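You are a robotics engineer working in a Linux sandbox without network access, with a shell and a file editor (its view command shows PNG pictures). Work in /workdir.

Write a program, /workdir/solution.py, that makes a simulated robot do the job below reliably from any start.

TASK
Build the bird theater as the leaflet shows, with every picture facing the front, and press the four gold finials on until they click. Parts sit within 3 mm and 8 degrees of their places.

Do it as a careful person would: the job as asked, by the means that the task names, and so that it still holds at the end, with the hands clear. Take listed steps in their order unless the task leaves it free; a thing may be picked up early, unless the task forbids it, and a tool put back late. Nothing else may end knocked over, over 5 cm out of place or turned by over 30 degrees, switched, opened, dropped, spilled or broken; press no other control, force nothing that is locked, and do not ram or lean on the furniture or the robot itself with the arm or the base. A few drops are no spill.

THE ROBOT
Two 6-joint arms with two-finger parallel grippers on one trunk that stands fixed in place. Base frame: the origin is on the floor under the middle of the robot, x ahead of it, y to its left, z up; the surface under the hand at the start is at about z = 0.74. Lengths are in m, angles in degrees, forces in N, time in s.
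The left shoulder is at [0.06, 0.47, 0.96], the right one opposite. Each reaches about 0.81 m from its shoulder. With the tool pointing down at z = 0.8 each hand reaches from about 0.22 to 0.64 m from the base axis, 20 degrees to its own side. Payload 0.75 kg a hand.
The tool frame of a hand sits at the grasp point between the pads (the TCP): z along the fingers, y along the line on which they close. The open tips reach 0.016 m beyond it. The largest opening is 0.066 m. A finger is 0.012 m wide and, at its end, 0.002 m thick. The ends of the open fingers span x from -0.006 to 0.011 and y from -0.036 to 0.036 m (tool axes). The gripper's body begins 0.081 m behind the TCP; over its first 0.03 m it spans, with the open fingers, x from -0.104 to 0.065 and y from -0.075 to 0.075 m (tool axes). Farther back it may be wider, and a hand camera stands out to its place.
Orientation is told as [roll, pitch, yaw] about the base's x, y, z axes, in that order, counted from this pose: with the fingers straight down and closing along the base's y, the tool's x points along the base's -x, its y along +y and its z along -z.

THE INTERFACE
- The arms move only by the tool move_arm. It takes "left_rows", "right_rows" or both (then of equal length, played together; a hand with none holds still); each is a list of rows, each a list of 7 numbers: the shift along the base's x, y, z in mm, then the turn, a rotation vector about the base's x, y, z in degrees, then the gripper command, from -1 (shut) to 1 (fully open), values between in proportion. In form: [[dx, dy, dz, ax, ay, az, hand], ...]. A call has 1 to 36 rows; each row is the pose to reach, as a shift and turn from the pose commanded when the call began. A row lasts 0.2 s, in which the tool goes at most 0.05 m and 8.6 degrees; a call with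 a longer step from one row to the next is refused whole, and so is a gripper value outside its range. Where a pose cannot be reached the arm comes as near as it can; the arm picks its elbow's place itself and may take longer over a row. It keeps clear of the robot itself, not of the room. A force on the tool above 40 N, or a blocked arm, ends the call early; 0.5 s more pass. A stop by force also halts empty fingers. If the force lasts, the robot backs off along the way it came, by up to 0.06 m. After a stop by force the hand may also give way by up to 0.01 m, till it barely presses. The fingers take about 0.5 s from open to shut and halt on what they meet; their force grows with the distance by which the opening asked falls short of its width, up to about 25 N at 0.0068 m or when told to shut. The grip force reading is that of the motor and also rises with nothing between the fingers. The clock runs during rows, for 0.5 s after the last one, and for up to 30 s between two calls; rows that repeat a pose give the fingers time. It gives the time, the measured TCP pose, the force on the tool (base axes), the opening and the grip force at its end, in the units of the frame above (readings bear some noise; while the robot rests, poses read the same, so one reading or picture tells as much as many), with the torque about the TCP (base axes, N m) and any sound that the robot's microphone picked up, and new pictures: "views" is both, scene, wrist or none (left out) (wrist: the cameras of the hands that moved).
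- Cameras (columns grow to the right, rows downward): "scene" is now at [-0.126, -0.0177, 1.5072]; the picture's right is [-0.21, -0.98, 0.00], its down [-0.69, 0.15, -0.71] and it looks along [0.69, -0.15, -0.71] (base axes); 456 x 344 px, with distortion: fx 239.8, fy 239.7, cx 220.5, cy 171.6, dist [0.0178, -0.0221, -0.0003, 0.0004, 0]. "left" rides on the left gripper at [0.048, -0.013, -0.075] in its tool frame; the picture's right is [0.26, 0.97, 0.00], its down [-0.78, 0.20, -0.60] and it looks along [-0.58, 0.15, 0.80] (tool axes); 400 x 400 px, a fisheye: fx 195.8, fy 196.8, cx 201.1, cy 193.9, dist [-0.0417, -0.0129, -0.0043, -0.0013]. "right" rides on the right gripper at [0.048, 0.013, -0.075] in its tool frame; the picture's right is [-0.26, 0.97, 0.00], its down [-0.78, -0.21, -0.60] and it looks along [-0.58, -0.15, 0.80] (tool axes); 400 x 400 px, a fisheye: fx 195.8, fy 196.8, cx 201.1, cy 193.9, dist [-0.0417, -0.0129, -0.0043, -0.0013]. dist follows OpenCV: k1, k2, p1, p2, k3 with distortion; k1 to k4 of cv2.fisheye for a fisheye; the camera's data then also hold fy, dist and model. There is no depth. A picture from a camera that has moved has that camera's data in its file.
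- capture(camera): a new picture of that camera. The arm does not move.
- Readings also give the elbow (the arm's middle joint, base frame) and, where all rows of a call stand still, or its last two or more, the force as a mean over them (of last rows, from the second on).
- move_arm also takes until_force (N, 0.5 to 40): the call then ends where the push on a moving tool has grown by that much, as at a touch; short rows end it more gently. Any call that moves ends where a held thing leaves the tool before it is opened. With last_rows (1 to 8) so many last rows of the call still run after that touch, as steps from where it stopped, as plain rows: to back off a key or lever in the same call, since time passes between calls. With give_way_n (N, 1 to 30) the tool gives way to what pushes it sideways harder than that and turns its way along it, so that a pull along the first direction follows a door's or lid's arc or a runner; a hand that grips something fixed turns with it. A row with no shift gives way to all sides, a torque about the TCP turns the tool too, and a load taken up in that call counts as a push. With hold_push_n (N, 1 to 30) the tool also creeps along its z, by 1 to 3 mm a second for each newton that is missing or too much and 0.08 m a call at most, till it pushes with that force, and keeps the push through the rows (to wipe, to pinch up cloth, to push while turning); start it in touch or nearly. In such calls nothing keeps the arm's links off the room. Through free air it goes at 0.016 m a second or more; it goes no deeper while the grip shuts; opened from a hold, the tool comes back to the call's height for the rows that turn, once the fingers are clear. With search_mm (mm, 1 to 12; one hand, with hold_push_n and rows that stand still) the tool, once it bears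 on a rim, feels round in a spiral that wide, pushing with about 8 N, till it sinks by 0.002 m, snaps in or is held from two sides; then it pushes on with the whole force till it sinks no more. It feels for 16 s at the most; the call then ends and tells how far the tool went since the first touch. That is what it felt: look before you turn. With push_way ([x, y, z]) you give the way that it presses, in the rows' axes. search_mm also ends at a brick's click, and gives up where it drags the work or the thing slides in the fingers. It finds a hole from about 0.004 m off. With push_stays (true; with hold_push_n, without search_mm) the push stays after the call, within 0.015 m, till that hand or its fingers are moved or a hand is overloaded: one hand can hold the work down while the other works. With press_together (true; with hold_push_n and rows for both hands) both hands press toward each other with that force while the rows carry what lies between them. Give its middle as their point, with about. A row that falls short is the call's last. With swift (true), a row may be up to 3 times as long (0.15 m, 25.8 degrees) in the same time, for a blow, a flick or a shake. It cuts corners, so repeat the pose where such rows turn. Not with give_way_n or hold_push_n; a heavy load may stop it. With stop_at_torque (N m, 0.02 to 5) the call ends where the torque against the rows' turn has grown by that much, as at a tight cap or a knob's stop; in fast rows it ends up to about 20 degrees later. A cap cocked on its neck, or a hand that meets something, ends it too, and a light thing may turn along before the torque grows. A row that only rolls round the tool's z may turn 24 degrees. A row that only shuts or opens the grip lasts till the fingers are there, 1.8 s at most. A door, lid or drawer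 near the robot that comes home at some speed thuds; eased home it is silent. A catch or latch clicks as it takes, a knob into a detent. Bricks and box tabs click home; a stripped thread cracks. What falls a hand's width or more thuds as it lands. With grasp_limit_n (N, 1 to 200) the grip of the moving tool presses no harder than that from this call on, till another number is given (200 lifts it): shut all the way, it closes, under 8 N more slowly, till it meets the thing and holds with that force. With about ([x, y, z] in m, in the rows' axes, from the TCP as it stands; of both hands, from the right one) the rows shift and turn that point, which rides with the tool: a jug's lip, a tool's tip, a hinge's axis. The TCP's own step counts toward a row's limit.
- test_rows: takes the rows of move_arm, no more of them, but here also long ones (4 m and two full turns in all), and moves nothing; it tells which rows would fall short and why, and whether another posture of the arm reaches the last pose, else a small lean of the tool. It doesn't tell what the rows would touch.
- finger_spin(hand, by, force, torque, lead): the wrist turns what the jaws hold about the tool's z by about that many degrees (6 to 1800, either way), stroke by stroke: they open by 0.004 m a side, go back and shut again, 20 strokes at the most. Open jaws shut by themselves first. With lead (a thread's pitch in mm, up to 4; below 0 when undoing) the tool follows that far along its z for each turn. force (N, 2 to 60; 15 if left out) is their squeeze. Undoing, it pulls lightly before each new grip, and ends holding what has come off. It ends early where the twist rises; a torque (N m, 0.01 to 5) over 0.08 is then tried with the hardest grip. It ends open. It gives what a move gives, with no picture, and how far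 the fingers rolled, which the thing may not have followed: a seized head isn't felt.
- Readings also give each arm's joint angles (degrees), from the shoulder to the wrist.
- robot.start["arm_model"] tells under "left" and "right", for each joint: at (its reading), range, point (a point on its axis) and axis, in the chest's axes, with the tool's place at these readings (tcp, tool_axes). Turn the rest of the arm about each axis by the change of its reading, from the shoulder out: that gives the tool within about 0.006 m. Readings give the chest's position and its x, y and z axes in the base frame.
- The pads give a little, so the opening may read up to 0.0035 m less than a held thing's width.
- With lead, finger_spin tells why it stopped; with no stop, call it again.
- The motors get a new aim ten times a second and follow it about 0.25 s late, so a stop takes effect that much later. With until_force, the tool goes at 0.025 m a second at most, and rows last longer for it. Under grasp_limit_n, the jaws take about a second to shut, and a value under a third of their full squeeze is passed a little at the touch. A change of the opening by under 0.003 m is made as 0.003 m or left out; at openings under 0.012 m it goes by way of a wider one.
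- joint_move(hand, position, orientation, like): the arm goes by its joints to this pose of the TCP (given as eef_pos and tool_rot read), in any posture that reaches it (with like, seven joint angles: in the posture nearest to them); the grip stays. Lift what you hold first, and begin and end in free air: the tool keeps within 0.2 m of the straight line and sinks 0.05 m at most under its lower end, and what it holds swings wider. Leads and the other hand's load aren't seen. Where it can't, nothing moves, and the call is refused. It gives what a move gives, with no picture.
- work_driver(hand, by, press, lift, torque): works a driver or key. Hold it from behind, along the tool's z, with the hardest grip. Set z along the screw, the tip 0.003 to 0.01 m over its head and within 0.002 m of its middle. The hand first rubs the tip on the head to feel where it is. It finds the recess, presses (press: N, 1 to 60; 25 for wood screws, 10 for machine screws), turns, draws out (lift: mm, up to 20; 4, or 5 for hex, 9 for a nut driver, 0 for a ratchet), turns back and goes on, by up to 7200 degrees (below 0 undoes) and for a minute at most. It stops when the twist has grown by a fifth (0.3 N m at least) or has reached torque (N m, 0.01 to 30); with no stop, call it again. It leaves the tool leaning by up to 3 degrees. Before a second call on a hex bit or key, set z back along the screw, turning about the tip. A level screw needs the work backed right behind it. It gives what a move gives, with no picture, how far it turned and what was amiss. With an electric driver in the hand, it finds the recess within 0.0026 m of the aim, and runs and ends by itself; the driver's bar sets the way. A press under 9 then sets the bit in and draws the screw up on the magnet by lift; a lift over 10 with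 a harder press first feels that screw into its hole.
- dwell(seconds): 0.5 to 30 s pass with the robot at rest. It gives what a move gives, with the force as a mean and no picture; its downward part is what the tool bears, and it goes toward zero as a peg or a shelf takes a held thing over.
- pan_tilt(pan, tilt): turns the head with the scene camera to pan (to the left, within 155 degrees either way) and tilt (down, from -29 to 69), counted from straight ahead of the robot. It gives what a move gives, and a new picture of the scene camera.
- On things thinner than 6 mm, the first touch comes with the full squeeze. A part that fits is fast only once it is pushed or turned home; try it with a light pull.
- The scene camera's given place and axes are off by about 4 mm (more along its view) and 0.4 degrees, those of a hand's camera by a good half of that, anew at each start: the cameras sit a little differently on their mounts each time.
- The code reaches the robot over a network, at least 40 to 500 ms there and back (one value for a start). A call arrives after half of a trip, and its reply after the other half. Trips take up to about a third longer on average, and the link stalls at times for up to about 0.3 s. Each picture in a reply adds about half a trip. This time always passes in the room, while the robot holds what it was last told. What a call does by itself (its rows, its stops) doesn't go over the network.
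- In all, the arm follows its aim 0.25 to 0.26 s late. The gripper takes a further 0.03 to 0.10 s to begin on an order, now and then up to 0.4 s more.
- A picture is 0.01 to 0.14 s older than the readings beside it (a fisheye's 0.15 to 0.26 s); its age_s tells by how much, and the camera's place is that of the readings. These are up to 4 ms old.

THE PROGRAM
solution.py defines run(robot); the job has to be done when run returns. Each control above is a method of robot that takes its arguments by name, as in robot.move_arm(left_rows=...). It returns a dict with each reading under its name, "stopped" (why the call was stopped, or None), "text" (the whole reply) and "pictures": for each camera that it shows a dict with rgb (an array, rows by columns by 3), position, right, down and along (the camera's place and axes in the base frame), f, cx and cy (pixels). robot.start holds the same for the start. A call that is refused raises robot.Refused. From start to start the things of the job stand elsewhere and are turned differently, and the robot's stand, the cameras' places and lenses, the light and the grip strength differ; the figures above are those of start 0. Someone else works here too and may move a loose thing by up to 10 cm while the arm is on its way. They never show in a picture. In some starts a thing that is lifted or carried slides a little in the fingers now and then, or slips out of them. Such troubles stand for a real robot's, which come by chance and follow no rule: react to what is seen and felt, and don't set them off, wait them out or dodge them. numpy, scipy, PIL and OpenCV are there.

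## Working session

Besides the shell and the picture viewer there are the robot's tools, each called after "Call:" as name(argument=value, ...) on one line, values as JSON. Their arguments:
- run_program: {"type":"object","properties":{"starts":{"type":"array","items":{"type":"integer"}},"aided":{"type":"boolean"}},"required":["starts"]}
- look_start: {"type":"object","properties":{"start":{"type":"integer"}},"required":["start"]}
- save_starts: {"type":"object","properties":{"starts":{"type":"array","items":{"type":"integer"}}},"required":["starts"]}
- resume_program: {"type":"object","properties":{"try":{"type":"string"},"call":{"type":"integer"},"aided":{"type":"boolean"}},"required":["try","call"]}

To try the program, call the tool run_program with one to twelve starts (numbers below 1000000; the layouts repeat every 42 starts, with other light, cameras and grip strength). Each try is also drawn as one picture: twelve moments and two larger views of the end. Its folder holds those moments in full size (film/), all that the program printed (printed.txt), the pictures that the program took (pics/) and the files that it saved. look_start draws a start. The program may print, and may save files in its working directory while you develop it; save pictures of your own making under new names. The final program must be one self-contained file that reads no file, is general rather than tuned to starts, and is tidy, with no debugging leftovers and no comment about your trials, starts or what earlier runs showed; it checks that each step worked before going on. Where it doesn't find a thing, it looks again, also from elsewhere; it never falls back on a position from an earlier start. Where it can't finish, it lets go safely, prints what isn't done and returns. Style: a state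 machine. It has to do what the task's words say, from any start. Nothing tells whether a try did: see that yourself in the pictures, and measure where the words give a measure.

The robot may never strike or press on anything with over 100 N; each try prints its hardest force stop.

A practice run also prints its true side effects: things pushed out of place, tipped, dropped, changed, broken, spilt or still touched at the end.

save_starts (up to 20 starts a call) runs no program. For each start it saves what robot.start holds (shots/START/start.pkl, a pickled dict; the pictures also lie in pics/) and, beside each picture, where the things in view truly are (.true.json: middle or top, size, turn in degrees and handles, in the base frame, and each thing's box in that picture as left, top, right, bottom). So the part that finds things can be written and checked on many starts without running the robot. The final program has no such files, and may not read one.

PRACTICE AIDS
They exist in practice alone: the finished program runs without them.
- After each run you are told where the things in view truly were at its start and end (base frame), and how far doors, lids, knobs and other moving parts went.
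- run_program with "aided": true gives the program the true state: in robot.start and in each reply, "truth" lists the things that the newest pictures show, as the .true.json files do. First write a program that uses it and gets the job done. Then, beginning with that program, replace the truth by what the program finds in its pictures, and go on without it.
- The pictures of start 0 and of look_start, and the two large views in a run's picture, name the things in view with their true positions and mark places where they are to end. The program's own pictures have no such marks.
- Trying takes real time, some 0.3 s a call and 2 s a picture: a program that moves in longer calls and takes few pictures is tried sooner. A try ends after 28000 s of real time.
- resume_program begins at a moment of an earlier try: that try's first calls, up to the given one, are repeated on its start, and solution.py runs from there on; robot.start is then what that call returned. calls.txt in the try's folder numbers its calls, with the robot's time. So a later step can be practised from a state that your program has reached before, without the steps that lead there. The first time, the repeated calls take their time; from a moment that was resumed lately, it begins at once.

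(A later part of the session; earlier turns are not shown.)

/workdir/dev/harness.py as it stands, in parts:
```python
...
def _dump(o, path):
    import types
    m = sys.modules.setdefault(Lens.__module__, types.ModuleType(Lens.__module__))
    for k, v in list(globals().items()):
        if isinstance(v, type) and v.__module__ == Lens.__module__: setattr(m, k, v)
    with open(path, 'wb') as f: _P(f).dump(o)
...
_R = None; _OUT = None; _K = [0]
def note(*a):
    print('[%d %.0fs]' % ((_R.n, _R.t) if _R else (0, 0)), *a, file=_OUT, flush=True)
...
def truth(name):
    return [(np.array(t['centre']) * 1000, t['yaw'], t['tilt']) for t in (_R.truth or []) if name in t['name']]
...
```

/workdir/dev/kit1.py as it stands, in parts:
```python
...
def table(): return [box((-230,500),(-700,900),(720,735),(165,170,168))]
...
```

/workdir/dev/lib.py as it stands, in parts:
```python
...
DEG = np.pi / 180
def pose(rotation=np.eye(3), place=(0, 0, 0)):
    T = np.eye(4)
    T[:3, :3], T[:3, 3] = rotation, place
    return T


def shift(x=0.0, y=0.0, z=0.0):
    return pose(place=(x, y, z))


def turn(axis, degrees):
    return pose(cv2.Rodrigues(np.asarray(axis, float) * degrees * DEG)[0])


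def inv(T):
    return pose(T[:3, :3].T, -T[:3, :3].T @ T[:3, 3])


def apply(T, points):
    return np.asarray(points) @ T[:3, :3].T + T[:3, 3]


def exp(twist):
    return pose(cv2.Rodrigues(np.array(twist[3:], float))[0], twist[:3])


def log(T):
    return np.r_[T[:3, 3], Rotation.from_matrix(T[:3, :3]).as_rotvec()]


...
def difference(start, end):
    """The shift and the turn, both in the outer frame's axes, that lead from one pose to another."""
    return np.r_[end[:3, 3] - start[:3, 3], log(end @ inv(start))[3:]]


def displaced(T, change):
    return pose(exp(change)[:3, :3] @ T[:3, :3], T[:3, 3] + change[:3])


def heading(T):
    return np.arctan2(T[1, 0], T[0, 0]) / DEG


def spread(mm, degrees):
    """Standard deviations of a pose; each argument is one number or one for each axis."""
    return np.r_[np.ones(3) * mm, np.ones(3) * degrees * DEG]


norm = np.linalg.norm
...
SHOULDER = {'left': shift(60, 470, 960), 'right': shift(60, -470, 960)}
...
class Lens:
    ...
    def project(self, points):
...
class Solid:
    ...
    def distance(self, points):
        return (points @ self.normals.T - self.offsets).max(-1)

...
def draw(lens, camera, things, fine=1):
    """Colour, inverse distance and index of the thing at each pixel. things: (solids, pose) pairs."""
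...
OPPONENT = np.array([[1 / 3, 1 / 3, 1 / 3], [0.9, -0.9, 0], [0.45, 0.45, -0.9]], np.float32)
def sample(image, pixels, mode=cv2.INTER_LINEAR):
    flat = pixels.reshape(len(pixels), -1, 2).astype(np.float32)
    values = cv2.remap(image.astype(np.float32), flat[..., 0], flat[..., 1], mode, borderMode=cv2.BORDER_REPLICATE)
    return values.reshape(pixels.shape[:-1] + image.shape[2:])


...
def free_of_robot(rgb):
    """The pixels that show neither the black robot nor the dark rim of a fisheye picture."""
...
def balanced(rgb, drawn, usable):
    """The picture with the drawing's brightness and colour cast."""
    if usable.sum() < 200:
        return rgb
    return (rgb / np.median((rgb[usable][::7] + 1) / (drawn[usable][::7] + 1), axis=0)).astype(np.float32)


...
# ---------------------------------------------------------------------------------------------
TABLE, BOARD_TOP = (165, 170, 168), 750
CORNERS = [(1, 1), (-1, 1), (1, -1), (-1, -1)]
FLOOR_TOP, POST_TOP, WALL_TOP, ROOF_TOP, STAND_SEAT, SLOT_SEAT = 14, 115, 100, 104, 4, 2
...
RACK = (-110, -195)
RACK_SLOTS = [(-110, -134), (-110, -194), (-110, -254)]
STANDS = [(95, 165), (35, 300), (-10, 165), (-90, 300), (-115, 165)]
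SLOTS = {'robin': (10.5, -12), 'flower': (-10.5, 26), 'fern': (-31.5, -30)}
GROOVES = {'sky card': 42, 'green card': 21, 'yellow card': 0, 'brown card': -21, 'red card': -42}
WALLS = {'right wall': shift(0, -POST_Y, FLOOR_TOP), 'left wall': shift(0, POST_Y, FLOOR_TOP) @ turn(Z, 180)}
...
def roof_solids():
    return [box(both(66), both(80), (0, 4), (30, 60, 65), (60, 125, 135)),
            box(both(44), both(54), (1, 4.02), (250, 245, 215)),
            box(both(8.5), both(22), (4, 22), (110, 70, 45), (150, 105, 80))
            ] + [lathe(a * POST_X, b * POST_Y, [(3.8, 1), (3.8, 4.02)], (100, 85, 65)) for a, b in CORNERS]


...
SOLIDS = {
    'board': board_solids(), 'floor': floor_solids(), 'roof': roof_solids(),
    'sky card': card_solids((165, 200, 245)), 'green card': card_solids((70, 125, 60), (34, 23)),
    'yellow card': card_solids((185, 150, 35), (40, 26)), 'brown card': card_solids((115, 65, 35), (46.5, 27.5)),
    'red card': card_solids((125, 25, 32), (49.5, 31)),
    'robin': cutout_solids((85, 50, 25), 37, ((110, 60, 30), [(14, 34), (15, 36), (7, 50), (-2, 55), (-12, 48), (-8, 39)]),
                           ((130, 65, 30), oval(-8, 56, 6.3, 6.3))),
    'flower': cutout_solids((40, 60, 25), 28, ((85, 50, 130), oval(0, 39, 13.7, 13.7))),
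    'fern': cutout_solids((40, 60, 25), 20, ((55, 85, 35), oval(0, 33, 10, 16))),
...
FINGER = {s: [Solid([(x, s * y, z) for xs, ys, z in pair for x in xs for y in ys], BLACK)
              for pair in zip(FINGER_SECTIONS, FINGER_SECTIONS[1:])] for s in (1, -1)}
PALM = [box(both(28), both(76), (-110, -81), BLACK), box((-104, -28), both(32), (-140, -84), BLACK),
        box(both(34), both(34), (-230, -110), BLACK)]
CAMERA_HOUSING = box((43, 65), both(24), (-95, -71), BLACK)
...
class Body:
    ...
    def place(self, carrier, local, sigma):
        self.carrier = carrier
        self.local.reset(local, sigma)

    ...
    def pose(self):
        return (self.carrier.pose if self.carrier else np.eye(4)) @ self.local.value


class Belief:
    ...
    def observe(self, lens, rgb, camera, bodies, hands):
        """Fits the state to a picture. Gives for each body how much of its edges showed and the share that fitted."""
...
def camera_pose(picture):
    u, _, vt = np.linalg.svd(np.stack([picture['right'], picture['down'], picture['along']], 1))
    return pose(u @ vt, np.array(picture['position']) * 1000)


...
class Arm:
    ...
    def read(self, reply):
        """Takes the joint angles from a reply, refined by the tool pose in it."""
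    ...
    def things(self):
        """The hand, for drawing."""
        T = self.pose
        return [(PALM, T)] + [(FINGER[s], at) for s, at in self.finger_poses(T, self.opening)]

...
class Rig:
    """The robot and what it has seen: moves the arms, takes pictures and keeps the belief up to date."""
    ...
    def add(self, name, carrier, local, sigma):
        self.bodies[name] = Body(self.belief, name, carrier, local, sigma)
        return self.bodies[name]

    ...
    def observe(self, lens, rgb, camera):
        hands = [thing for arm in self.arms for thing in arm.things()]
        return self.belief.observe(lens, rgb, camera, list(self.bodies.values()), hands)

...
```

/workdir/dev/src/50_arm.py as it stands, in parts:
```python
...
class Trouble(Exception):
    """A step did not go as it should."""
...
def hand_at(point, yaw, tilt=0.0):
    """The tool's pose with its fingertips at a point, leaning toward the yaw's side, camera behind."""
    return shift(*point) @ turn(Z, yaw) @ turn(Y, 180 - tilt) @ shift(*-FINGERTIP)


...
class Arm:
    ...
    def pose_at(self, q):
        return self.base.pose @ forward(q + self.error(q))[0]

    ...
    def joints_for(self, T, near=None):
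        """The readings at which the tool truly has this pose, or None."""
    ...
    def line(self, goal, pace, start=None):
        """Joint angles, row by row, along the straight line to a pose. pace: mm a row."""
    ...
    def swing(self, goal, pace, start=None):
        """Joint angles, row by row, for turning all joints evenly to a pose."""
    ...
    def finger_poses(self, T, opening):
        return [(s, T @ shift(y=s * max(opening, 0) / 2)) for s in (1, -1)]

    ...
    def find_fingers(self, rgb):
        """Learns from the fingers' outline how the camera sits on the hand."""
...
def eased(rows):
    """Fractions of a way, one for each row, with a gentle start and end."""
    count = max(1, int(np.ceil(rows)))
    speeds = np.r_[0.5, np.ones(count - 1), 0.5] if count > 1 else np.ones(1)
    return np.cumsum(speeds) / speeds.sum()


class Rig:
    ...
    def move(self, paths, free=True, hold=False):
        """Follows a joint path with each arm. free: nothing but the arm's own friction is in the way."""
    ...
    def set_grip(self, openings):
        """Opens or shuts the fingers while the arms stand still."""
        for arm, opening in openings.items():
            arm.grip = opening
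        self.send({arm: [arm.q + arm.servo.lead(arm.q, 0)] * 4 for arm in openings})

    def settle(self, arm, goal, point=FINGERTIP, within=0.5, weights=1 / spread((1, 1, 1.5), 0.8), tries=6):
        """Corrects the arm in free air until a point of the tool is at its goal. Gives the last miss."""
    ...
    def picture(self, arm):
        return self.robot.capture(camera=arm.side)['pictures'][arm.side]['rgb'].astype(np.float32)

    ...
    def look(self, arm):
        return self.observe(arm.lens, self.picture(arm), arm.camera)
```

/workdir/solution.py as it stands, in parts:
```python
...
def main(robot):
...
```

```bash
cd /workdir/dev
cat > src/45_search.py <<'E'
# ---------------------------------------------------------------------------------------------
# Searching a picture for a thing whose place is not known
# ---------------------------------------------------------------------------------------------
def flat_poses(xs, ys, yaws, rest=np.eye(4)):
    """All poses on a grid, for a thing that rests in a given way."""
    poses = np.repeat([turn(Z, yaw) @ rest for yaw in yaws], len(xs) * len(ys), axis=0)
    poses[:, :2, 3] += np.tile(list(itertools.product(xs, ys)), (len(yaws), 1))
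    return poses


def skin(solids, count):
    """About so many points on a thing's outside, with their normals, their colours and the area of each."""
    edges = [np.diff(solid.triangles, axis=1) for solid in solids]
    areas = [norm(np.cross(e[:, 0], e[:, 1]), axis=1) / 2 for e in edges]
    random, found, each = np.random.default_rng(0), [], np.concatenate(areas).sum() / count
    for solid, area in zip(solids, areas):
        triangles = solid.triangles[random.choice(len(area), round(area.sum() / each), p=area / area.sum())]
        points = np.einsum('nk,nkc->nc', random.dirichlet(np.ones(3), len(triangles)), triangles)
        faces = (points @ solid.normals.T - solid.offsets).argmax(1)
        outside = np.min([other.distance(points + 0.01 * solid.normals[faces]) for other in solids], axis=0) > 0
        outside &= solid.keep(points) if solid.keep else True
        found.append(np.hstack([points, solid.normals[faces], solid.colours[faces]])[outside])
    return np.hsplit(np.vstack(found), 3) + [each]


def moved_points(poses, points):
    return points @ poses[:, :3, :3].transpose(0, 2, 1) + poses[:, None, :3, 3]


def find_board(lens, rgb, eye):
    """The board's pose at which its colours and the table's around it agree best with a picture, and how well."""
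    points = np.array(list(itertools.product(range(-186, 190, 12), range(-410, 420, 20), [0.0])))
    on_floor, on_board = [(np.abs(points[:, :2]) < half).all(1) for half in ((68, 82), (150, 370))]
    points[:, 2] = np.where(on_floor, FLOOR_TOP, np.where(on_board, 0, -10))
    colours = np.where(on_floor[:, None], (165, 118, 92), np.where(on_board[:, None], (190, 165, 128), TABLE))
    weights = (1 + 3.0 * on_floor)[:, None]
    image, free = cv2.GaussianBlur(tones(rgb), (0, 0), 1.5), free_of_robot(rgb)
    best = shift(500, 0, BOARD_TOP)
    for reach, pitch, yaws in ((240, 20, (-10, 0, 10)), (20, 5, (-6, -4, -2, 0, 2, 4, 6))):
        grid = np.arange(-reach, reach + 1, pitch)
        poses, scores = best @ flat_poses(grid, grid, yaws), []
        for some in np.array_split(poses, len(poses) // 200):
            pixels = lens.project(moved_points(inv(eye) @ some, points))
            w = weights * sample(free, pixels)[..., None] + 1e-6
            a, b = [c - (c * w).sum(1, keepdims=True) / w.sum(1, keepdims=True)
                    for c in (np.clip(sample(image, pixels) - tones(colours.mean(0)), -4, 4), tones(colours)[None])]
            scores.append((w * a * b).sum((1, 2)) / np.sqrt((w * a * a).sum((1, 2)) * (weights * b * b).sum((1, 2))))
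        best, score = poses[np.concatenate(scores).argmax()], np.concatenate(scores).max()
    return best, score


def tones(rgb):
    """Colours on a scale on which one step is about what light and shade do to them."""
    return (np.log(np.asarray(rgb) + 12) @ OPPONENT.T / (0.28, 0.07, 0.08)).astype(np.float32)


class Evidence:
    """What speaks, in one picture, for a thing being somewhere rather than what is known to be there."""

    def __init__(self, lens, rgb, eye, things, hands):
        drawn, self.nearness, owners = draw(lens, eye, things + hands)
        self.lens, self.eye, self.usable = lens, eye, free_of_robot(rgb) & (owners < len(things))
        self.seen = tones(cv2.GaussianBlur(balanced(rgb, drawn, self.usable & (owners >= 0)), (0, 0), 0.7))
        self.strange = cv2.erode(self.unlike(self.seen, tones(drawn)), np.ones((2, 2)))

    @staticmethod
    def unlike(seen, expected):
        return 1 - np.exp(-((seen - expected) ** 2).sum(-1) / 8)

    def rate(self, name, poses):
        """For each pose of a part, the evidence in pixels, and the pixels that would show it."""
        points, normals, colours, area = SKINS[name]
        gains, sizes = [], []
        for some in np.array_split(poses, len(poses) // 1000 + 1):
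            seen = moved_points(inv(self.eye) @ some, points)
            facing = normals @ (inv(self.eye) @ some)[:, :3, :3].transpose(0, 2, 1)
            far, pixels = norm(seen, axis=2), self.lens.project(seen)
            size = np.maximum(-(facing * seen).sum(2), 0) / far ** 3 * area * self.lens.focal[0] ** 2
            size *= sample(self.usable, pixels) * (sample(self.nearness, pixels, cv2.INTER_NEAREST) * (far - 8) < 1)
            size *= (np.abs(pixels / (self.lens.width, self.lens.height) - 0.5) < 0.5).all(2)
            expected = tones(colours * (0.72 + 0.28 * (some[:, 2, :3] @ normals.T))[..., None])
            gains.append((size * (sample(self.strange, pixels) - self.unlike(sample(self.seen, pixels), expected))).sum(1))
            sizes.append(size.sum(1))
        return np.concatenate(gains), np.concatenate(sizes)

    def best(self, name, poses, pitch=0.0, angle=0.0):
        """The likeliest of the poses, refined between them if they lie on a grid, and its evidence per pixel."""
        gains, sizes = self.rate(name, poses)
        for part in (0.4, 0.15) if pitch else ():
            steps = np.arange(-2, 3) * part
            nearby = flat_poses(steps * pitch, steps * pitch, steps * angle)
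            poses = np.vstack([shift(*T[:3, 3]) @ nearby @ pose(T[:3, :3]) for T in poses[np.argsort(-gains)[:6]]])
            gains, sizes = self.rate(name, poses)
        return poses[gains.argmax()], gains.max() / (sizes[gains.argmax()] + 15)


SKINS = {name: skin(solids, 900 if name in WALLS else 350) for name, solids in SOLIDS.items() if name != 'board'}


E
./mk; cat > /tmp/f.py <<'E'
import sys,time,json; sys.path.insert(0,'/workdir/dev')
from lib import *
for s in range(0,46,3):
    r=pickle.load(open('/workdir/shots/%d/start.pkl'%s,'rb')); p=r['pictures']['scene']
    TT=json.load(open('/workdir/shots/%d/pics/000_scene.true.json'%s))['things']
    def tr(n): return [np.r_[np.array(t['centre'][:2])*1000,t['yaw']] for t in TT if n in t['name']]
    class R: start=r
    rig=Rig(R); rgb=p['rgb'].astype(np.float32); rig.head.place(None,camera_pose(p),spread(5,.5)); t=time.time()
    B,sc=find_board(rig.head_lens,rgb,rig.head.pose); t1=time.time()-t
    b=rig.add('board',None,B,spread((6,6,.3),(.02,.02,1.5))); rig.add('floor',b,np.eye(4),spread((.4,.4,.1),(.05,.05,.3)))
    rep=rig.observe(rig.head_lens,rgb,rig.head)
    out='%d board %s %.2f %.1fs -> %s %.1f fit %.2f'%(s,(B[:2,3]-tr('floor')[0][:2]).round(),sc,t1,(b.pose[:2,3]-tr('floor')[0][:2]).round(),heading(b.pose),rep['board'][1])
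    t=time.time()
    E=Evidence(rig.head_lens,rgb,rig.head.pose,[(SOLIDS[n],x.pose) for n,x in rig.bodies.items()],[t for a in rig.arms for t in a.things()])
    T,sc=E.best('roof',b.pose@flat_poses(range(-120,130,20),range(-360,370,20),range(0,180,20)),20,20)
    out+=' roof %s %.0f %.2f %.1fs'%((T[:2,3]-tr('roof')[0][:2]).round() if tr('roof') else None,(heading(T)-tr('roof')[0][2])%180-90 if tr('roof') else 0,sc,time.time()-t)
    for n in GROOVES:
        g,z=E.rate(n,np.array([b.pose@shift(x,y,4) for x,y in STANDS])); out+=' %d/%.2f'%(np.argmax(g/(z+15)),(g/(z+15)).max())
    print(out)
E
python3 /tmp/f.py
```

```text
0 board [0. 0.] 0.61 0.5s -> [4. 0.] -0.0 fit 0.56 roof [8. 0.] -0 0.10 0.3s 0/-0.19 1/0.01 2/0.10 3/-0.07 1/-0.14
3 board [-5. -5.] 0.62 0.5s -> [-1. -4.] 0.0 fit 0.60 roof [-51. 210.] 83 -0.08 0.3s 0/-0.32 1/-0.08 2/0.07 2/-0.12 2/-0.15
6 board [-5.  0.] 0.60 0.5s -> [-4. -1.] 0.2 fit 0.53 roof [1. 3.] 3 0.11 0.3s 0/-0.23 1/-0.11 2/0.04 3/-0.13 1/-0.18
9 board [0. 5.] 0.64 0.5s -> [3. 4.] 0.4 fit 0.61 roof [8. 7.] -3 0.03 0.3s 0/-0.32 1/-0.22 2/-0.04 2/-0.16 1/-0.18
12 board [-5.  0.] 0.65 0.5s -> [-3.  0.] 0.2 fit 0.59 roof [13. 15.] 77 0.07 0.3s 0/-0.33 1/-0.17 2/-0.04 2/-0.17 2/-0.20
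15 board [5. 0.] 0.63 0.5s -> [ 3. -0.] 0.1 fit 0.54 roof [3. 2.] -2 0.03 0.3s 0/-0.37 1/-0.14 2/0.05 2/-0.13 2/-0.17
18 board [0. 0.] 0.61 0.5s -> [ 3. -0.] 0.0 fit 0.54 roof [ 3. -0.] 0 0.05 0.3s 0/-0.36 1/-0.07 2/0.05 2/-0.15 2/-0.19
21 board [-10. -10.] 0.61 0.5s -> [-6. -8.] 0.2 fit 0.55 roof [-2. -8.] 0 0.08 0.3s 0/-0.24 1/-0.09 2/0.07 3/-0.14 2/-0.20
24 board [-15.  -5.] 0.60 0.5s -> [-8. -5.] -0.0 fit 0.54 roof [-6. -5.] -0 0.10 0.3s 0/-0.24 1/-0.06 2/0.07 2/-0.14 2/-0.19
27 board [-10.   5.] 0.62 0.5s -> [-8.  5.] 0.2 fit 0.56 roof [-10.   8.] 1 0.02 0.3s 0/-0.31 1/-0.07 2/0.08 2/-0.13 2/-0.17
30 board [ -5. -10.] 0.58 0.5s -> [-5. -7.] -0.1 fit 0.49 roof [-2. -7.] -0 0.12 0.3s 0/-0.21 1/-0.02 2/0.02 3/-0.06 1/-0.18
33 board [ 0. -5.] 0.63 0.5s -> [ 2. -3.] -0.1 fit 0.59 roof [11.  1.] 6 0.17 0.3s 0/-0.27 1/-0.11 2/0.04 3/-0.07 1/-0.04
36 board [-5. -5.] 0.60 0.5s -> [-2. -4.] -0.2 fit 0.51 roof [ 0. -4.] -0 0.09 0.3s 0/-0.31 1/-0.09 2/0.14 4/-0.09 2/-0.15
39 board [0. 0.] 0.61 0.4s -> [ 3. -0.] 0.2 fit 0.55 roof [3. 3.] 7 0.07 0.3s 0/-0.28 1/-0.05 2/0.09 2/-0.09 2/-0.14
42 board [-10.  -5.] 0.63 0.5s -> [-7. -4.] -0.3 fit 0.62 roof [-8. -4.] -2 -0.00 0.3s 0/-0.30 1/-0.17 2/-0.03 1/-0.15 1/-0.13
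45 board [-5.  0.] 0.62 0.5s -> [-1.  1.] 0.3 fit 0.60 roof [-1.  1.] 1 0.06 0.3s 0/-0.35 1/-0.14 2/0.01 2/-0.14 2/-0.18
```

```bash
cd /workdir/dev && cat > usual.py <<'E'
def usual(rig,b):
    t=spread((.5,.5,.2),(.3,1,.5))
    for n,(x,y) in zip(GROOVES,STANDS): rig.add(n,b,shift(x,y,STAND_SEAT),t)
    for n,(x,y) in zip(SLOTS,RACK_SLOTS): rig.add(n,b,shift(x,y,STAND_SEAT),t)
    t=spread((1,1,.1),(.1,.1,1))
    rig.add('right wall',b,shift(-70,-335),t); rig.add('left wall',b,shift(122,300)@turn(Z,90),t); rig.add('roof',b,shift(65,-200),t)
E
cat > /tmp/f.py <<'E'
import sys,time,json; sys.path.insert(0,'/workdir/dev')
from lib import *
from viz import grid
exec(open('/workdir/dev/usual.py').read())
ims=[]
for s in (21,0,36,12):
    r=pickle.load(open('/workdir/shots/%d/start.pkl'%s,'rb')); p=r['pictures']['scene']
    class R: start=r
    rig=Rig(R); rgb=p['rgb'].astype(np.float32); rig.head.place(None,camera_pose(p),spread(5,.5))
    B,sc=find_board(rig.head_lens,rgb,rig.head.pose)
    b=rig.add('board',None,B,spread((6,6,.3),(.02,.02,1.5))); rig.add('floor',b,np.eye(4),spread((.4,.4,.1),(.05,.05,.3))); usual(rig,b)
    for cam,lens,rgb in [(rig.head,rig.head_lens,rgb)]+[(a.camera,a.lens,r['pictures'][a.side]['rgb'].astype(np.float32)) for a in rig.arms]:
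        t=time.time(); rep=rig.observe(lens,rgb,cam); print(s,'%.1f'%(time.time()-t),' '.join('%s:%d/%.2f'%(n,c,f) for n,(c,f) in rep.items() if c>8))
        d,_,o=draw(lens,cam.pose,[(SOLIDS[n],x.pose) for n,x in rig.bodies.items()]+[t for a in rig.arms for t in a.things()],2)
        bal=balanced(rgb,d,free_of_robot(rgb)&(o>=0)&(o<len(rig.bodies)))
        if cam is rig.head:
            c=lens.project(apply(inv(cam.pose),b.pose[:3,3])).astype(int); crop=lambda i:cv2.resize(i[c[1]-45:c[1]+45,c[0]-120:c[0]+120],(400,150))
        else: crop=lambda i:i[40:240]
        ims.append(np.vstack([crop(bal),crop(d)]).clip(0,255).astype(np.uint8)[...,::-1])
cv2.imwrite('/workdir/w/a.png',grid(ims[:9],3))
E
python3 /tmp/f.py
```

```text
21 0.2 board:342/0.71 floor:65/0.70 sky card:34/0.46 green card:45/0.80 yellow card:46/0.80 brown card:50/0.79 red card:52/0.78 robin:11/0.83 right wall:58/0.64 left wall:48/0.67 roof:88/0.83
21 0.3 board:315/0.60 floor:114/0.58 sky card:36/0.54 green card:77/0.83 yellow card:83/0.77 brown card:51/0.71 red card:48/0.11 left wall:149/0.69 roof:85/0.81
21 0.3 board:343/0.60 floor:95/0.46 green card:36/0.81 yellow card:55/0.75 red card:19/0.09 robin:15/0.83 flower:11/0.68 fern:9/0.80 right wall:179/0.62 roof:170/0.83
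0 0.2 board:304/0.70 floor:55/0.68 sky card:17/0.41 green card:25/0.64 yellow card:40/0.76 brown card:49/0.78 red card:46/0.76 robin:9/0.83 flower:9/0.81 right wall:44/0.58 roof:60/0.77
0 0.3 board:349/0.60 floor:93/0.62 sky card:42/0.56 green card:81/0.82 yellow card:60/0.75 brown card:104/0.80 red card:101/0.73 left wall:163/0.72 roof:15/0.75
0 0.3 board:332/0.69 floor:109/0.66 brown card:18/0.80 red card:40/0.66 robin:18/0.84 flower:16/0.79 fern:13/0.83 right wall:124/0.64 roof:175/0.83
36 0.2 board:299/0.64 floor:50/0.67 sky card:26/0.48 green card:38/0.81 yellow card:38/0.80 brown card:41/0.79 red card:41/0.76 right wall:45/0.63 left wall:37/0.73 roof:74/0.79
36 0.3 board:281/0.62 floor:104/0.61 green card:79/0.83 yellow card:63/0.73 brown card:30/0.52 red card:49/0.30 left wall:142/0.59 roof:65/0.82
36 0.3 board:356/0.59 floor:136/0.54 green card:28/0.71 yellow card:64/0.73 red card:12/0.37 robin:23/0.84 flower:17/0.69 fern:12/0.84 right wall:223/0.74 roof:186/0.83
12 0.2 board:221/0.74 floor:36/0.74 sky card:22/0.46 green card:26/0.83 yellow card:31/0.78 brown card:34/0.80 red card:35/0.78 right wall:32/0.62 left wall:12/0.77 roof:17/0.58
12 0.3 board:305/0.71 floor:74/0.62 sky card:50/0.53 green card:65/0.80 yellow card:72/0.76 brown card:68/0.84 red card:68/0.80 robin:11/0.83 right wall:26/0.40 left wall:107/0.67 roof:21/0.78
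12 0.3 board:355/0.72 floor:96/0.69 brown card:9/0.73 red card:51/0.75 robin:25/0.81 flower:23/0.69 fern:17/0.83 right wall:108/0.67 roof:176/0.82
```

View /workdir/w/a.png

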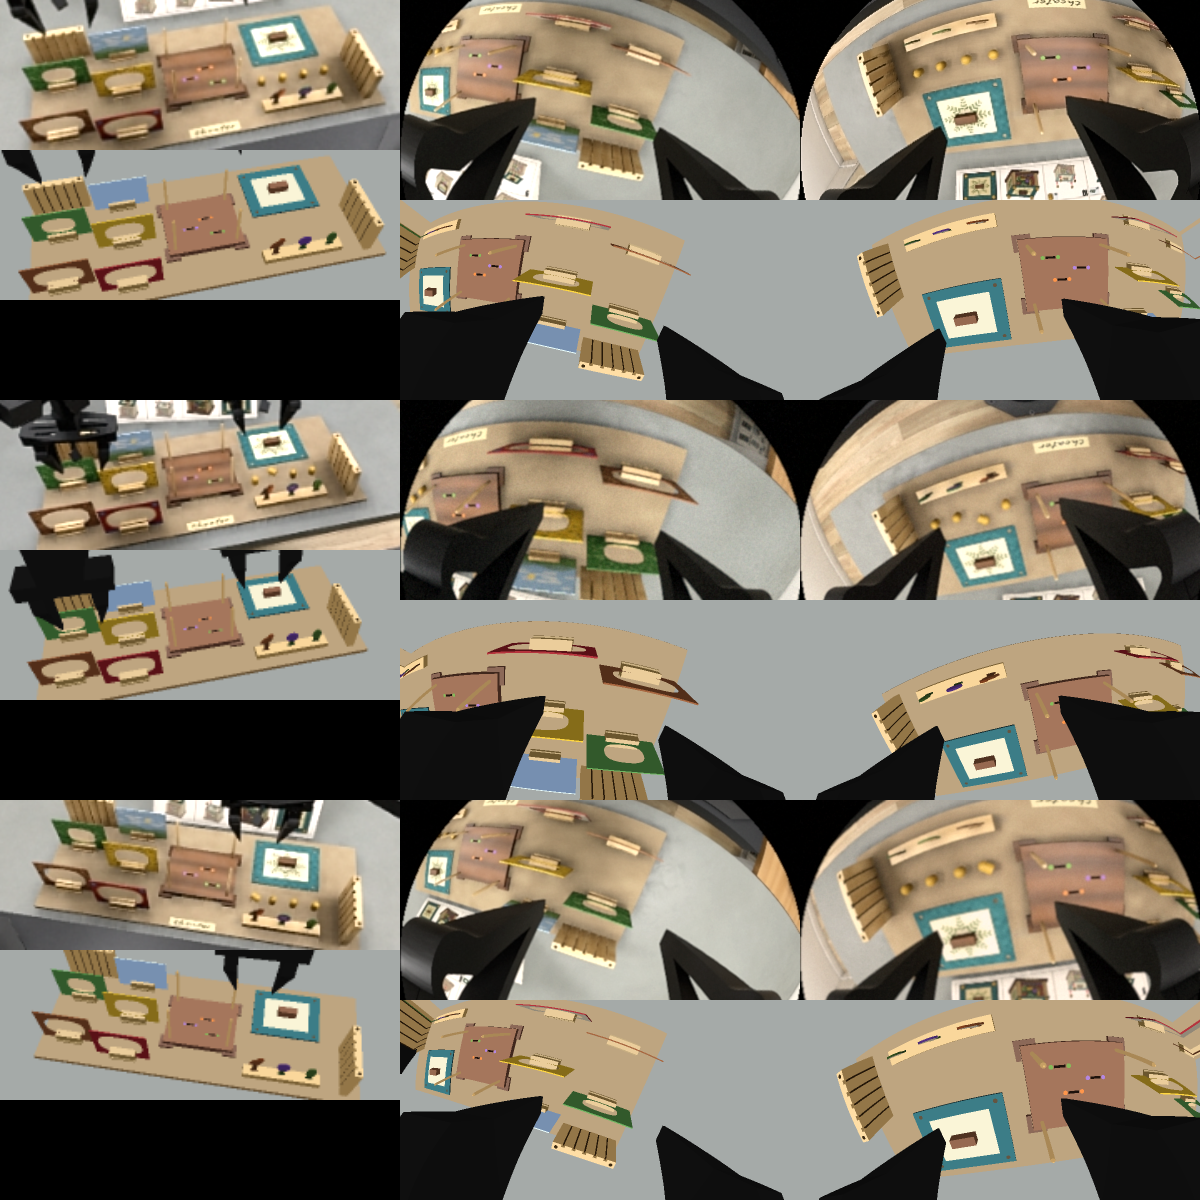

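```bash
cd /workdir/dev && python3 - <<'E'
import re
p='src/45_search.py'; s=open(p).read()
s=s.replace('''    """Colours on a scale on which one step is about what light and shade do to them."""
    return (np.log(np.asarray(rgb) + 12) @ OPPONENT.T / (0.28, 0.07, 0.08)).astype(np.float32)
''','''    """Colours, counted from the board's, on a scale on which one step is about what light and shade do."""
    tone = np.log((np.asarray(rgb) + 20) / (np.array(TAN) + 20)) @ OPPONENT.T
    chroma = norm(tone[..., 1:], axis=-1, keepdims=True) + 1e-6
    return np.concatenate([tone[..., :1] / 0.22, tone[..., 1:] * np.log1p(chroma / 0.16) / (0.3 * chroma)], -1).astype(np.float32)
''').replace('(190, 165, 128)','TAN').replace('(165, 118, 92)','WALNUT')
open(p,'w').write(s)
p='src/30_kit.py'; s=open(p).read()
s=s.replace('(190, 165, 128)','TAN').replace('(165, 118, 92)','WALNUT').replace("TABLE, BOARD_TOP = (165, 170, 168), 750","TABLE, TAN, WALNUT = (165, 170, 168), (190, 165, 128), (165, 122, 95)\nBOARD_TOP = 750")
s=s.replace("(165, 200, 245)","(165, 190, 215)").replace("(70, 125, 60)","(75, 120, 60)").replace("(185, 150, 35)","(185, 150, 45)").replace("(115, 65, 35)","(120, 72, 42)").replace("(125, 25, 32)","(130, 42, 42)").replace("(60, 125, 135)","(70, 125, 128)").replace("(250, 245, 215)","(238, 232, 200)").replace("(85, 50, 130)","(85, 55, 115)")
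open(p,'w').write(s)
E
./mk; cat > /tmp/f.py <<'E'
import sys,time,json; sys.path.insert(0,'/workdir/dev')
from lib import *
for s in range(0,46,3):
    r=pickle.load(open('/workdir/shots/%d/start.pkl'%s,'rb')); p=r['pictures']['scene']
    TT=json.load(open('/workdir/shots/%d/pics/000_scene.true.json'%s))['things']
    F=[np.array(t['centre'][:2])*1000 for t in TT if 'floor' in t['name']][0]
    def tr(n): return [np.r_[np.array(t['centre'][:2])*1000-F,t['yaw']] for t in TT if n in t['name']]
    class R: start=r
    rig=Rig(R); rgb=p['rgb'].astype(np.float32); rig.head.place(None,camera_pose(p),spread(5,.5)); t=time.time()
    B,sc=find_board(rig.head_lens,rgb,rig.head.pose); t1=time.time()-t
    b=rig.add('board',None,B,spread((6,6,.3),(.02,.02,1.5))); rig.add('floor',b,np.eye(4),spread((.4,.4,.1),(.05,.05,.3)))
    rep=rig.observe(rig.head_lens,rgb,rig.head)
    out='%d board %.2f %s'%(s,sc,(b.pose[:2,3]-F).round())
    def ev(): return Evidence(rig.head_lens,rgb,rig.head.pose,[(SOLIDS[n],x.pose) for n,x in rig.bodies.items()],[t for a in rig.arms for t in a.things()])
    E=ev()
    for n in GROOVES:
        g,z=E.rate(n,np.array([b.pose@shift(x,y,4) for x,y in STANDS])); out+=' %d/%.2f'%(np.argmax(g/(z+15)),(g/(z+15)).max())
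    for n in SLOTS:
        g,z=E.rate(n,np.array([b.pose@shift(x,y,4) for x,y in RACK_SLOTS])); out+=' %d/%.2f'%(np.argmax(g/(z+15)),(g/(z+15)).max())
    for n,(x,y) in zip(GROOVES,STANDS): rig.add(n,b,shift(x,y,STAND_SEAT),spread(.5,.5))
    for n,(x,y) in zip(SLOTS,RACK_SLOTS): rig.add(n,b,shift(x,y,STAND_SEAT),spread(.5,.5))
    E=ev()
    T,sc=E.best('roof',b.pose@flat_poses(range(-120,130,20),range(-360,370,20),range(0,180,20)),20,20); T=inv(b.pose)@T
    out+=' roof %s %.0f %.2f'%((T[:2,3]-tr('roof')[0][:2]).round() if tr('roof') else None,(heading(T)-tr('roof')[0][2])%180-90 if tr('roof') else 0,sc)
    rig.add('roof',b,T,spread((4,4,.1),(.1,.1,4))); rig.observe(rig.head_lens,rgb,rig.head); E=ev(); t=time.time()
    for n,sg in (('right wall',-1),('left wall',1)):
        T,sc=E.best(n,b.pose@flat_poses(range(-130,140,20),sg*np.arange(120,370,20),range(0,360,30)),20,30); T=inv(b.pose)@T
        out+=' W %s %.0f %.2f'%(T[:2,3].round(),heading(T),sc)
    print(out,'%.1f'%(time.time()-t))
E
python3 /tmp/f.py
```

```text
0 board 0.63 [4. 0.] 0/0.11 1/0.34 2/0.47 3/0.12 4/-0.02 0/-0.14 1/-0.30 2/-0.27 roof [2. 3.] 2 0.45 W [ -72. -329.] 180 0.45 W [125. 317.] -94 0.45 0.8
3 board 0.63 [-1. -4.] 0/0.06 1/0.29 2/0.45 3/0.02 2/-0.16 0/-0.14 1/-0.38 2/-0.31 roof [3. 0.] 3 0.40 W [ -70. -329.] 180 0.34 W [125. 291.] -60 0.44 0.7
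6 board 0.63 [-5. -8.] 0/0.12 1/0.20 2/0.44 3/0.06 4/-0.17 0/0.06 0/-0.32 0/-0.32 roof [-0. -0.] 1 0.50 W [ -71. -331.] 180 0.42 W [115. 306.] -84 0.57 0.7
9 board 0.66 [6. 1.] 0/0.05 1/0.10 2/0.35 3/-0.04 1/-0.15 0/-0.31 2/-0.42 2/-0.36 roof [3. 3.] 0 0.36 W [ -73. -325.] 180 0.41 W [107. 315.] -99 0.43 0.8
12 board 0.66 [-3.  0.] 0/0.05 1/0.09 2/0.31 2/-0.04 2/-0.21 0/-0.23 0/-0.45 2/-0.35 roof [0. 3.] 2 0.35 W [ -72. -328.] 180 0.28 W [117. 310.] -90 0.50 0.8
15 board 0.63 [ 3. -0.] 0/0.04 1/0.19 2/0.43 4/0.11 4/-0.05 0/-0.13 1/-0.27 2/-0.24 roof [-0.  4.] 2 0.36 W [ -73. -328.] 180 0.24 W [115. 307.] -86 0.50 0.7
18 board 0.62 [ 3. -4.] 0/0.04 1/0.27 2/0.39 3/-0.01 4/-0.17 0/-0.18 1/-0.38 2/-0.28 roof [2. 3.] 1 0.42 W [ -70. -331.] 180 0.49 W [121. 297.] 83 0.51 0.7
21 board 0.63 [-6. -9.] 0/0.10 1/0.25 2/0.45 4/0.11 4/-0.07 0/-0.21 1/-0.34 2/-0.29 roof [-0. -0.] 2 0.46 W [ -70. -329.] 180 0.52 W [115. 303.] -87 0.59 0.7
24 board 0.61 [-8. -5.] 0/0.08 1/0.30 2/0.43 3/0.05 4/-0.15 0/-0.10 1/-0.23 2/-0.25 roof [-0.  0.] 1 0.48 W [ -72. -328.] 180 0.39 W [111. 303.] -90 0.43 0.7
27 board 0.63 [-8.  5.] 0/0.05 1/0.23 2/0.43 3/0.08 4/-0.10 0/-0.08 1/-0.29 2/-0.24 roof [-1.  3.] 2 0.39 W [ -73. -328.] 180 0.20 W [113. 240.] -81 0.39 0.7
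30 board 0.60 [-5. -7.] 0/0.13 1/0.30 2/0.43 3/0.15 4/-0.09 0/-0.02 1/-0.25 2/-0.20 roof [-0.  0.] 2 0.50 W [ -71. -331.] 180 0.48 W [118. 294.] -93 0.52 0.7
33 board 0.65 [ 2. -3.] 0/0.05 1/0.08 2/0.39 3/0.15 4/-0.03 0/-0.07 1/-0.21 2/-0.26 roof [-1.  1.] 0 0.58 W [ -72. -331.] 180 0.19 W [ 84. 272.] -105 0.12 0.7
36 board 0.62 [-2. -4.] 0/0.06 1/0.21 2/0.51 4/0.16 4/0.00 0/-0.09 1/-0.27 2/-0.30 roof [-0.  2.] 1 0.47 W [ -72. -331.] 180 0.24 W [115. 303.] -88 0.52 0.7
39 board 0.61 [ 3. -4.] 0/0.09 1/0.30 2/0.48 3/0.08 4/-0.04 0/-0.17 1/-0.37 2/-0.33 roof [-0.  1.] 2 0.44 W [ -72. -331.] 180 0.35 W [118. 305.] -88 0.57 0.7
42 board 0.65 [-7. -4.] 0/0.06 1/0.09 2/0.34 2/-0.00 1/-0.13 0/-0.28 1/-0.42 2/-0.36 roof [-0.  0.] 1 0.32 W [ -70. -329.] 180 0.42 W [121. 310.] -88 0.50 0.7
45 board 0.64 [1. 1.] 0/-0.03 1/0.20 2/0.41 3/0.02 4/-0.18 0/-0.16 2/-0.40 2/-0.30 roof [0. 0.] 2 0.42 W [ -71. -328.] 180 0.42 W [115. 300.] 76 0.49 0.7
```

```bash
cd /workdir/dev
cat > src/60_skills.py <<'E'
# ---------------------------------------------------------------------------------------------
# Skills
# ---------------------------------------------------------------------------------------------
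CRUISE_HEIGHT = BOARD_TOP + POST_TOP + 25
FINE = 1 / spread((1, 1, 3), 1.5)


def sigma_of(unknown):
    return np.sqrt(np.diag(unknown.belief.cov)[unknown.span])


class Worker(Rig):
    """Ways of moving about the board and of taking, aligning and releasing parts."""

    @property
    def board(self):
        return self.bodies['board']

    @property
    def floor(self):
        return self.bodies['floor']

    def other(self, arm):
        return self.left if arm is self.right else self.right

    def reach_of(self, arm, T, opening=None):
        """Points all over a hand and what it holds."""
        points = arm.points(T, max(arm.opening, arm.grip) if opening is None else opening)
        if arm.held:
            points = np.vstack([points, apply(T @ arm.held.local.value, SKINS[arm.held.name][0])])
        return points

    def clearance(self, points, things):
        nearest = points[:, 2].min() - (BOARD_TOP - 10)
        for solids, T in things:
            local = apply(inv(T), points)
            for solid in solids:
                close = local[norm(local - solid.middle, axis=1) < solid.radius + nearest]
                nearest = min(nearest, solid.distance(close).min(initial=nearest))
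        return nearest

    def obstacles(self, *spared):
        return [(SOLIDS[name], body.pose) for name, body in self.bodies.items()
                if body not in spared and not isinstance(body.carrier, Arm)]

    def aloft(self, arm, T):
        return shift(z=max(0, CRUISE_HEIGHT - self.reach_of(arm, T)[:, 2].min())) @ T

    def travel(self, goals, pace=35):
        """Takes each arm up, across above everything on the board, and down to its goal."""
        paths = {}
        for arm, goal in goals.items():
            path = arm.line(self.aloft(arm, arm.pose), 20)
            path += arm.swing(self.aloft(arm, goal), pace, path[-1])
            paths[arm] = path + arm.line(goal, 20, path[-1])
        self.move(paths)

    def go(self, arm, goal, pace=12, **options):
        self.move({arm: arm.line(goal, pace)}, **options)

    def slide_board(self, goal):
        """Takes the board by the cutouts' rack and by a card stand and slides it over the table."""
        grasps = {self.right: hand_at((*RACK, 5), 90), self.left: hand_at((*STANDS[3], 9), -90)}
        for arm in self.arms:
            arm.grip = 42
        self.travel({arm: self.board.pose @ shift(z=95) @ grasp for arm, grasp in grasps.items()})
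        for height in (25, 0):
            for arm in self.arms:
                self.look(arm)
            self.move({arm: arm.line(self.board.pose @ shift(z=height) @ grasp, 15) for arm, grasp in grasps.items()})
        self.set_grip(dict.fromkeys(self.arms, 0))
        if not (20 < self.right.opening < 30 and 12 < self.left.opening < 22):
            raise Trouble('the board is not in both hands')
        held = {arm: inv(self.board.pose) @ arm.pose for arm in self.arms}
        lag = np.zeros(6)
        for _ in range(3):
            aim = displaced(goal, lag)
            steps = eased(norm(difference(self.board.pose, aim)[:3]) / 6)
            way = [displaced(self.board.pose, part * difference(self.board.pose, aim)) for part in steps]
            paths = {arm: [arm.joints_for(T @ held[arm], arm.q) for T in way] for arm in self.arms}
            if any(q is None for path in paths.values() for q in path):
                raise Trouble('the board cannot be taken that far')
            self.move(paths, free=False)
            now, then = [np.array([T[:2, 3] for T in poses]) for poses in ([arm.pose for arm in held], held.values())]
            turned = turn(Z, (np.arctan2(*(now[0] - now[1])[::-1]) - np.arctan2(*(then[0] - then[1])[::-1])) / DEG)
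            self.board.place(None, shift(*(now.mean(0) - turned[:2, :2] @ then.mean(0)), BOARD_TOP) @ turned,
                             spread((4, 4, 0.3), (0.05, 0.05, 0.8)))
            lag = np.clip(difference(self.board.pose, aim), -15, 15)
            note('slid', difference(self.board.pose, goal) / spread(1, 1), [self.robot.last[a.side + '_ft_force'] for a in self.arms])
            if norm(difference(self.board.pose, goal)[:2]) < 12:
                break
        self.set_grip(dict.fromkeys(self.arms, 42))
        self.move({arm: arm.line(shift(z=95) @ arm.pose, 15) for arm in self.arms})
        for arm in self.arms:
            self.look(arm)


E
cat >> harness.py <<'E'
_move = Rig.move
def _checked(self, paths, **k):
    if _R is not None and 'board' in self.bodies:
        out = []
        for arm, path in paths.items():
            if len(path) < 3: continue
            o = self.other(arm); best = (99, 0); hh = (99, 0)
            for i in list(range(0, len(path), 2)) + [len(path) - 1]:
                P = self.reach_of(arm, arm.pose_at(path[i]))
                best = min(best, (self.clearance(P, self.obstacles()), i))
                T = o.pose_at(paths[o][min(i, len(paths[o]) - 1)]) if o in paths else o.pose
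                hh = min(hh, (self.clearance(P + [0, 0, 1000], [(PALM + [CAMERA_HOUSING], shift(z=1000) @ T)] + [(FINGER[s], shift(z=1000) @ at) for s, at in o.finger_poses(T, o.opening)]), i))
            if (best[0] < 6 and len(path) > 12) or hh[0] < 25: note('  CLEAR', arm.side, 'things %.0f@%d hands %.0f@%d of %d' % (best + hh + (len(path),)))
    return _move(self, paths, **k)
Rig.move = _checked
def snap(o, name):
    _dump(o, 'snap/%s_%d.pkl' % (name, _R.n)); note('SNAP', name)
def six(T): return log(T) / spread(1, 1)
E
cat > e8.py <<'E'
def survey(w):
    robot=w.robot
    w.move({a:a.swing(hand_at((340,a.sign*430,1000),0),35) for a in w.arms})
    p=robot.pan_tilt(pan=0,tilt=52)['pictures']['scene']; rgb=p['rgb'].astype(np.float32)
    w.head.place(None,camera_pose(p),spread(5,.5))
    B,sc=find_board(w.head_lens,rgb,w.head.pose)
    b=w.add('board',None,B,spread((6,6,.3),(.05,.05,1.5))); w.add('floor',b,np.eye(4),spread((.4,.4,.1),(.05,.05,.3)))
    w.observe(w.head_lens,rgb,w.head); usual(w,b)
    E=Evidence(w.head_lens,rgb,w.head.pose,w.obstacles(w.bodies['roof']),[t for a in w.arms for t in a.things()])
    T,sc=E.best('roof',b.pose@flat_poses(range(-120,130,20),range(-360,370,20),range(0,180,20)),20,20)
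    w.bodies['roof'].place(b,inv(b.pose)@T,spread((4,4,.1),(.1,.1,4))); w.observe(w.head_lens,rgb,w.head)
    x,y=b.pose[:2,3]; x=min(x-120,400)
    for i,(dx,dy,z,yaw,tilt,op) in enumerate([(-30,260,200,0,0,66),(20,240,170,90,0,38),(20,210,150,65,30,66),(-30,300,150,15,25,66)]):
        for a in w.arms: a.grip=op
        w.travel({a:hand_at((x+dx,y/2+a.sign*dy,750+z),-a.sign*yaw,tilt) for a in w.arms})
        for a in w.arms:
            rgb=w.picture(a)
            if i<2: note('fingers',a.find_fingers(rgb),a.camera.local.value[:3,3])
            w.observe(a.lens,rgb,a.camera)
    for a in w.arms: note(a.side,a.offsets.value/DEG,sigma_of(a.offsets)/DEG,six(inv(SHOULDER[a.side])@a.base.pose),a.camera.local.value[:3,3])
    note('board',six(b.pose),truth('floor'))
    w.home=b.pose
def main(robot):
    w=Worker(robot); survey(w); snap(w,'surveyed')
    w.slide_board(shift(max(400,w.home[0,3]-130),-110,750)); note('board',six(w.board.pose),truth('floor')); snap(w,'slid')
    arm,obs=w.right,w.left
    obs.grip=66; arm.grip=20
    part=w.bodies['flower']; grasp=hand_at((0,0,40),90)
    w.travel({obs:w.board.pose@hand_at((-150,50,80),-15,50),arm:part.pose@shift(z=40)@grasp})
    w.look(obs); w.look(arm)
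    w.go(arm,part.pose@shift(z=17)@grasp); w.look(arm)
    w.go(arm,part.pose@grasp,6); note('settle',w.settle(arm,part.pose@grasp,within=.8))
    w.set_grip({arm:0}); note('opening',arm.opening)
    note('in hand',six(inv(grasp)@inv(inv(arm.pose)@part.pose)))
    part.place(arm,inv(arm.pose)@part.pose,spread(1,1.5)); arm.held=part
    w.look(arm)
    w.go(arm,shift(z=25)@arm.pose,5,free=False); w.look(arm); w.look(obs)
    goal=w.floor.pose@shift(*SLOTS['flower'],FLOOR_TOP)
    for hgt in (50,8):
        w.travel({arm:goal@shift(z=hgt)@inv(part.local.value)}) if hgt>20 else w.go(arm,goal@shift(z=hgt)@inv(part.local.value))
        w.look(arm); w.look(obs); note('in hand',six(part.local.value@grasp),sigma_of(part.local)/spread(1,1))
    snap(w,'hover')
E
./mk usual.py e8.py
```

```text
(no output)
```

Call:
run_program(starts=[0], aided=true)

```text
start 0: the program ran to its end; ended at 93 s after 46 calls; force stops 0; side effects: th bloom is still touched; picture: runs/013_start0/film.png
truly, at the start (base frame, m): grooved wall middle [0.616, 0.22, 0.793], turned -180.0 degrees; grooved wall middle [0.425, -0.414, 0.793], turned 90.0 degrees; sky card middle [0.59, 0.085, 0.796], turned -90.0 degrees; green hedge card middle [0.53, 0.22, 0.796], turned -90.0 degrees; yellow leaf card middle [0.485, 0.085, 0.796], turned -90.0 degrees; brown leaf card middle [0.405, 0.22, 0.796], turned -90.0 degrees; red curtain card middle [0.379, 0.085, 0.797], turned -90.0 degrees; robin cutout middle [0.385, -0.214, 0.785], turned -90.0 degrees; purple flower cutout middle [0.385, -0.275, 0.78], turned -90.0 degrees; fern cutout middle [0.385, -0.335, 0.778], turned -90.0 degrees; theater roof middle [0.56, -0.28, 0.761], turned -90.0 degrees; gold finial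 middle [0.447, -0.205, 0.761], turned -90.0 degrees; gold finial middle [0.467, -0.253, 0.758], turned -131.0 degrees; gold finial middle [0.447, -0.301, 0.761], turned -90.0 degrees; gold finial middle [0.447, -0.349, 0.761], turned -90.0 degrees; theater floor middle [0.495, -0.08, 0.807], turned -90.0 degrees
truly, at the end (base frame, m): grooved wall middle [0.521, 0.189, 0.793], turned -180.0 degrees; grooved wall middle [0.334, -0.446, 0.791], turned 90.0 degrees; sky card middle [0.496, 0.054, 0.796], turned -90.0 degrees; green hedge card middle [0.435, 0.188, 0.796], turned -90.0 degrees; yellow leaf card middle [0.391, 0.053, 0.795], turned -90.0 degrees; brown leaf card middle [0.309, 0.188, 0.795], turned -90.0 degrees; red curtain card middle [0.286, 0.053, 0.794], turned -90.0 degrees; robin cutout middle [0.293, -0.247, 0.783], turned -90.0 degrees; purple flower cutout middle [0.391, -0.085, 0.796], turned -89.0 degrees; fern cutout middle [0.293, -0.367, 0.776], turned -90.0 degrees; theater roof middle [0.468, -0.311, 0.761], turned -90.0 degrees; gold finial middle [0.355, -0.237, 0.76], turned -90.0 degrees; gold finial middle [0.373, -0.283, 0.757], turned 150.0 degrees; gold finial middle [0.355, -0.333, 0.76], turned -90.0 degrees; gold finial middle [0.356, -0.381, 0.76], turned -90.0 degrees; theater floor middle [0.402, -0.112, 0.806], turned -90.0 degrees
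```

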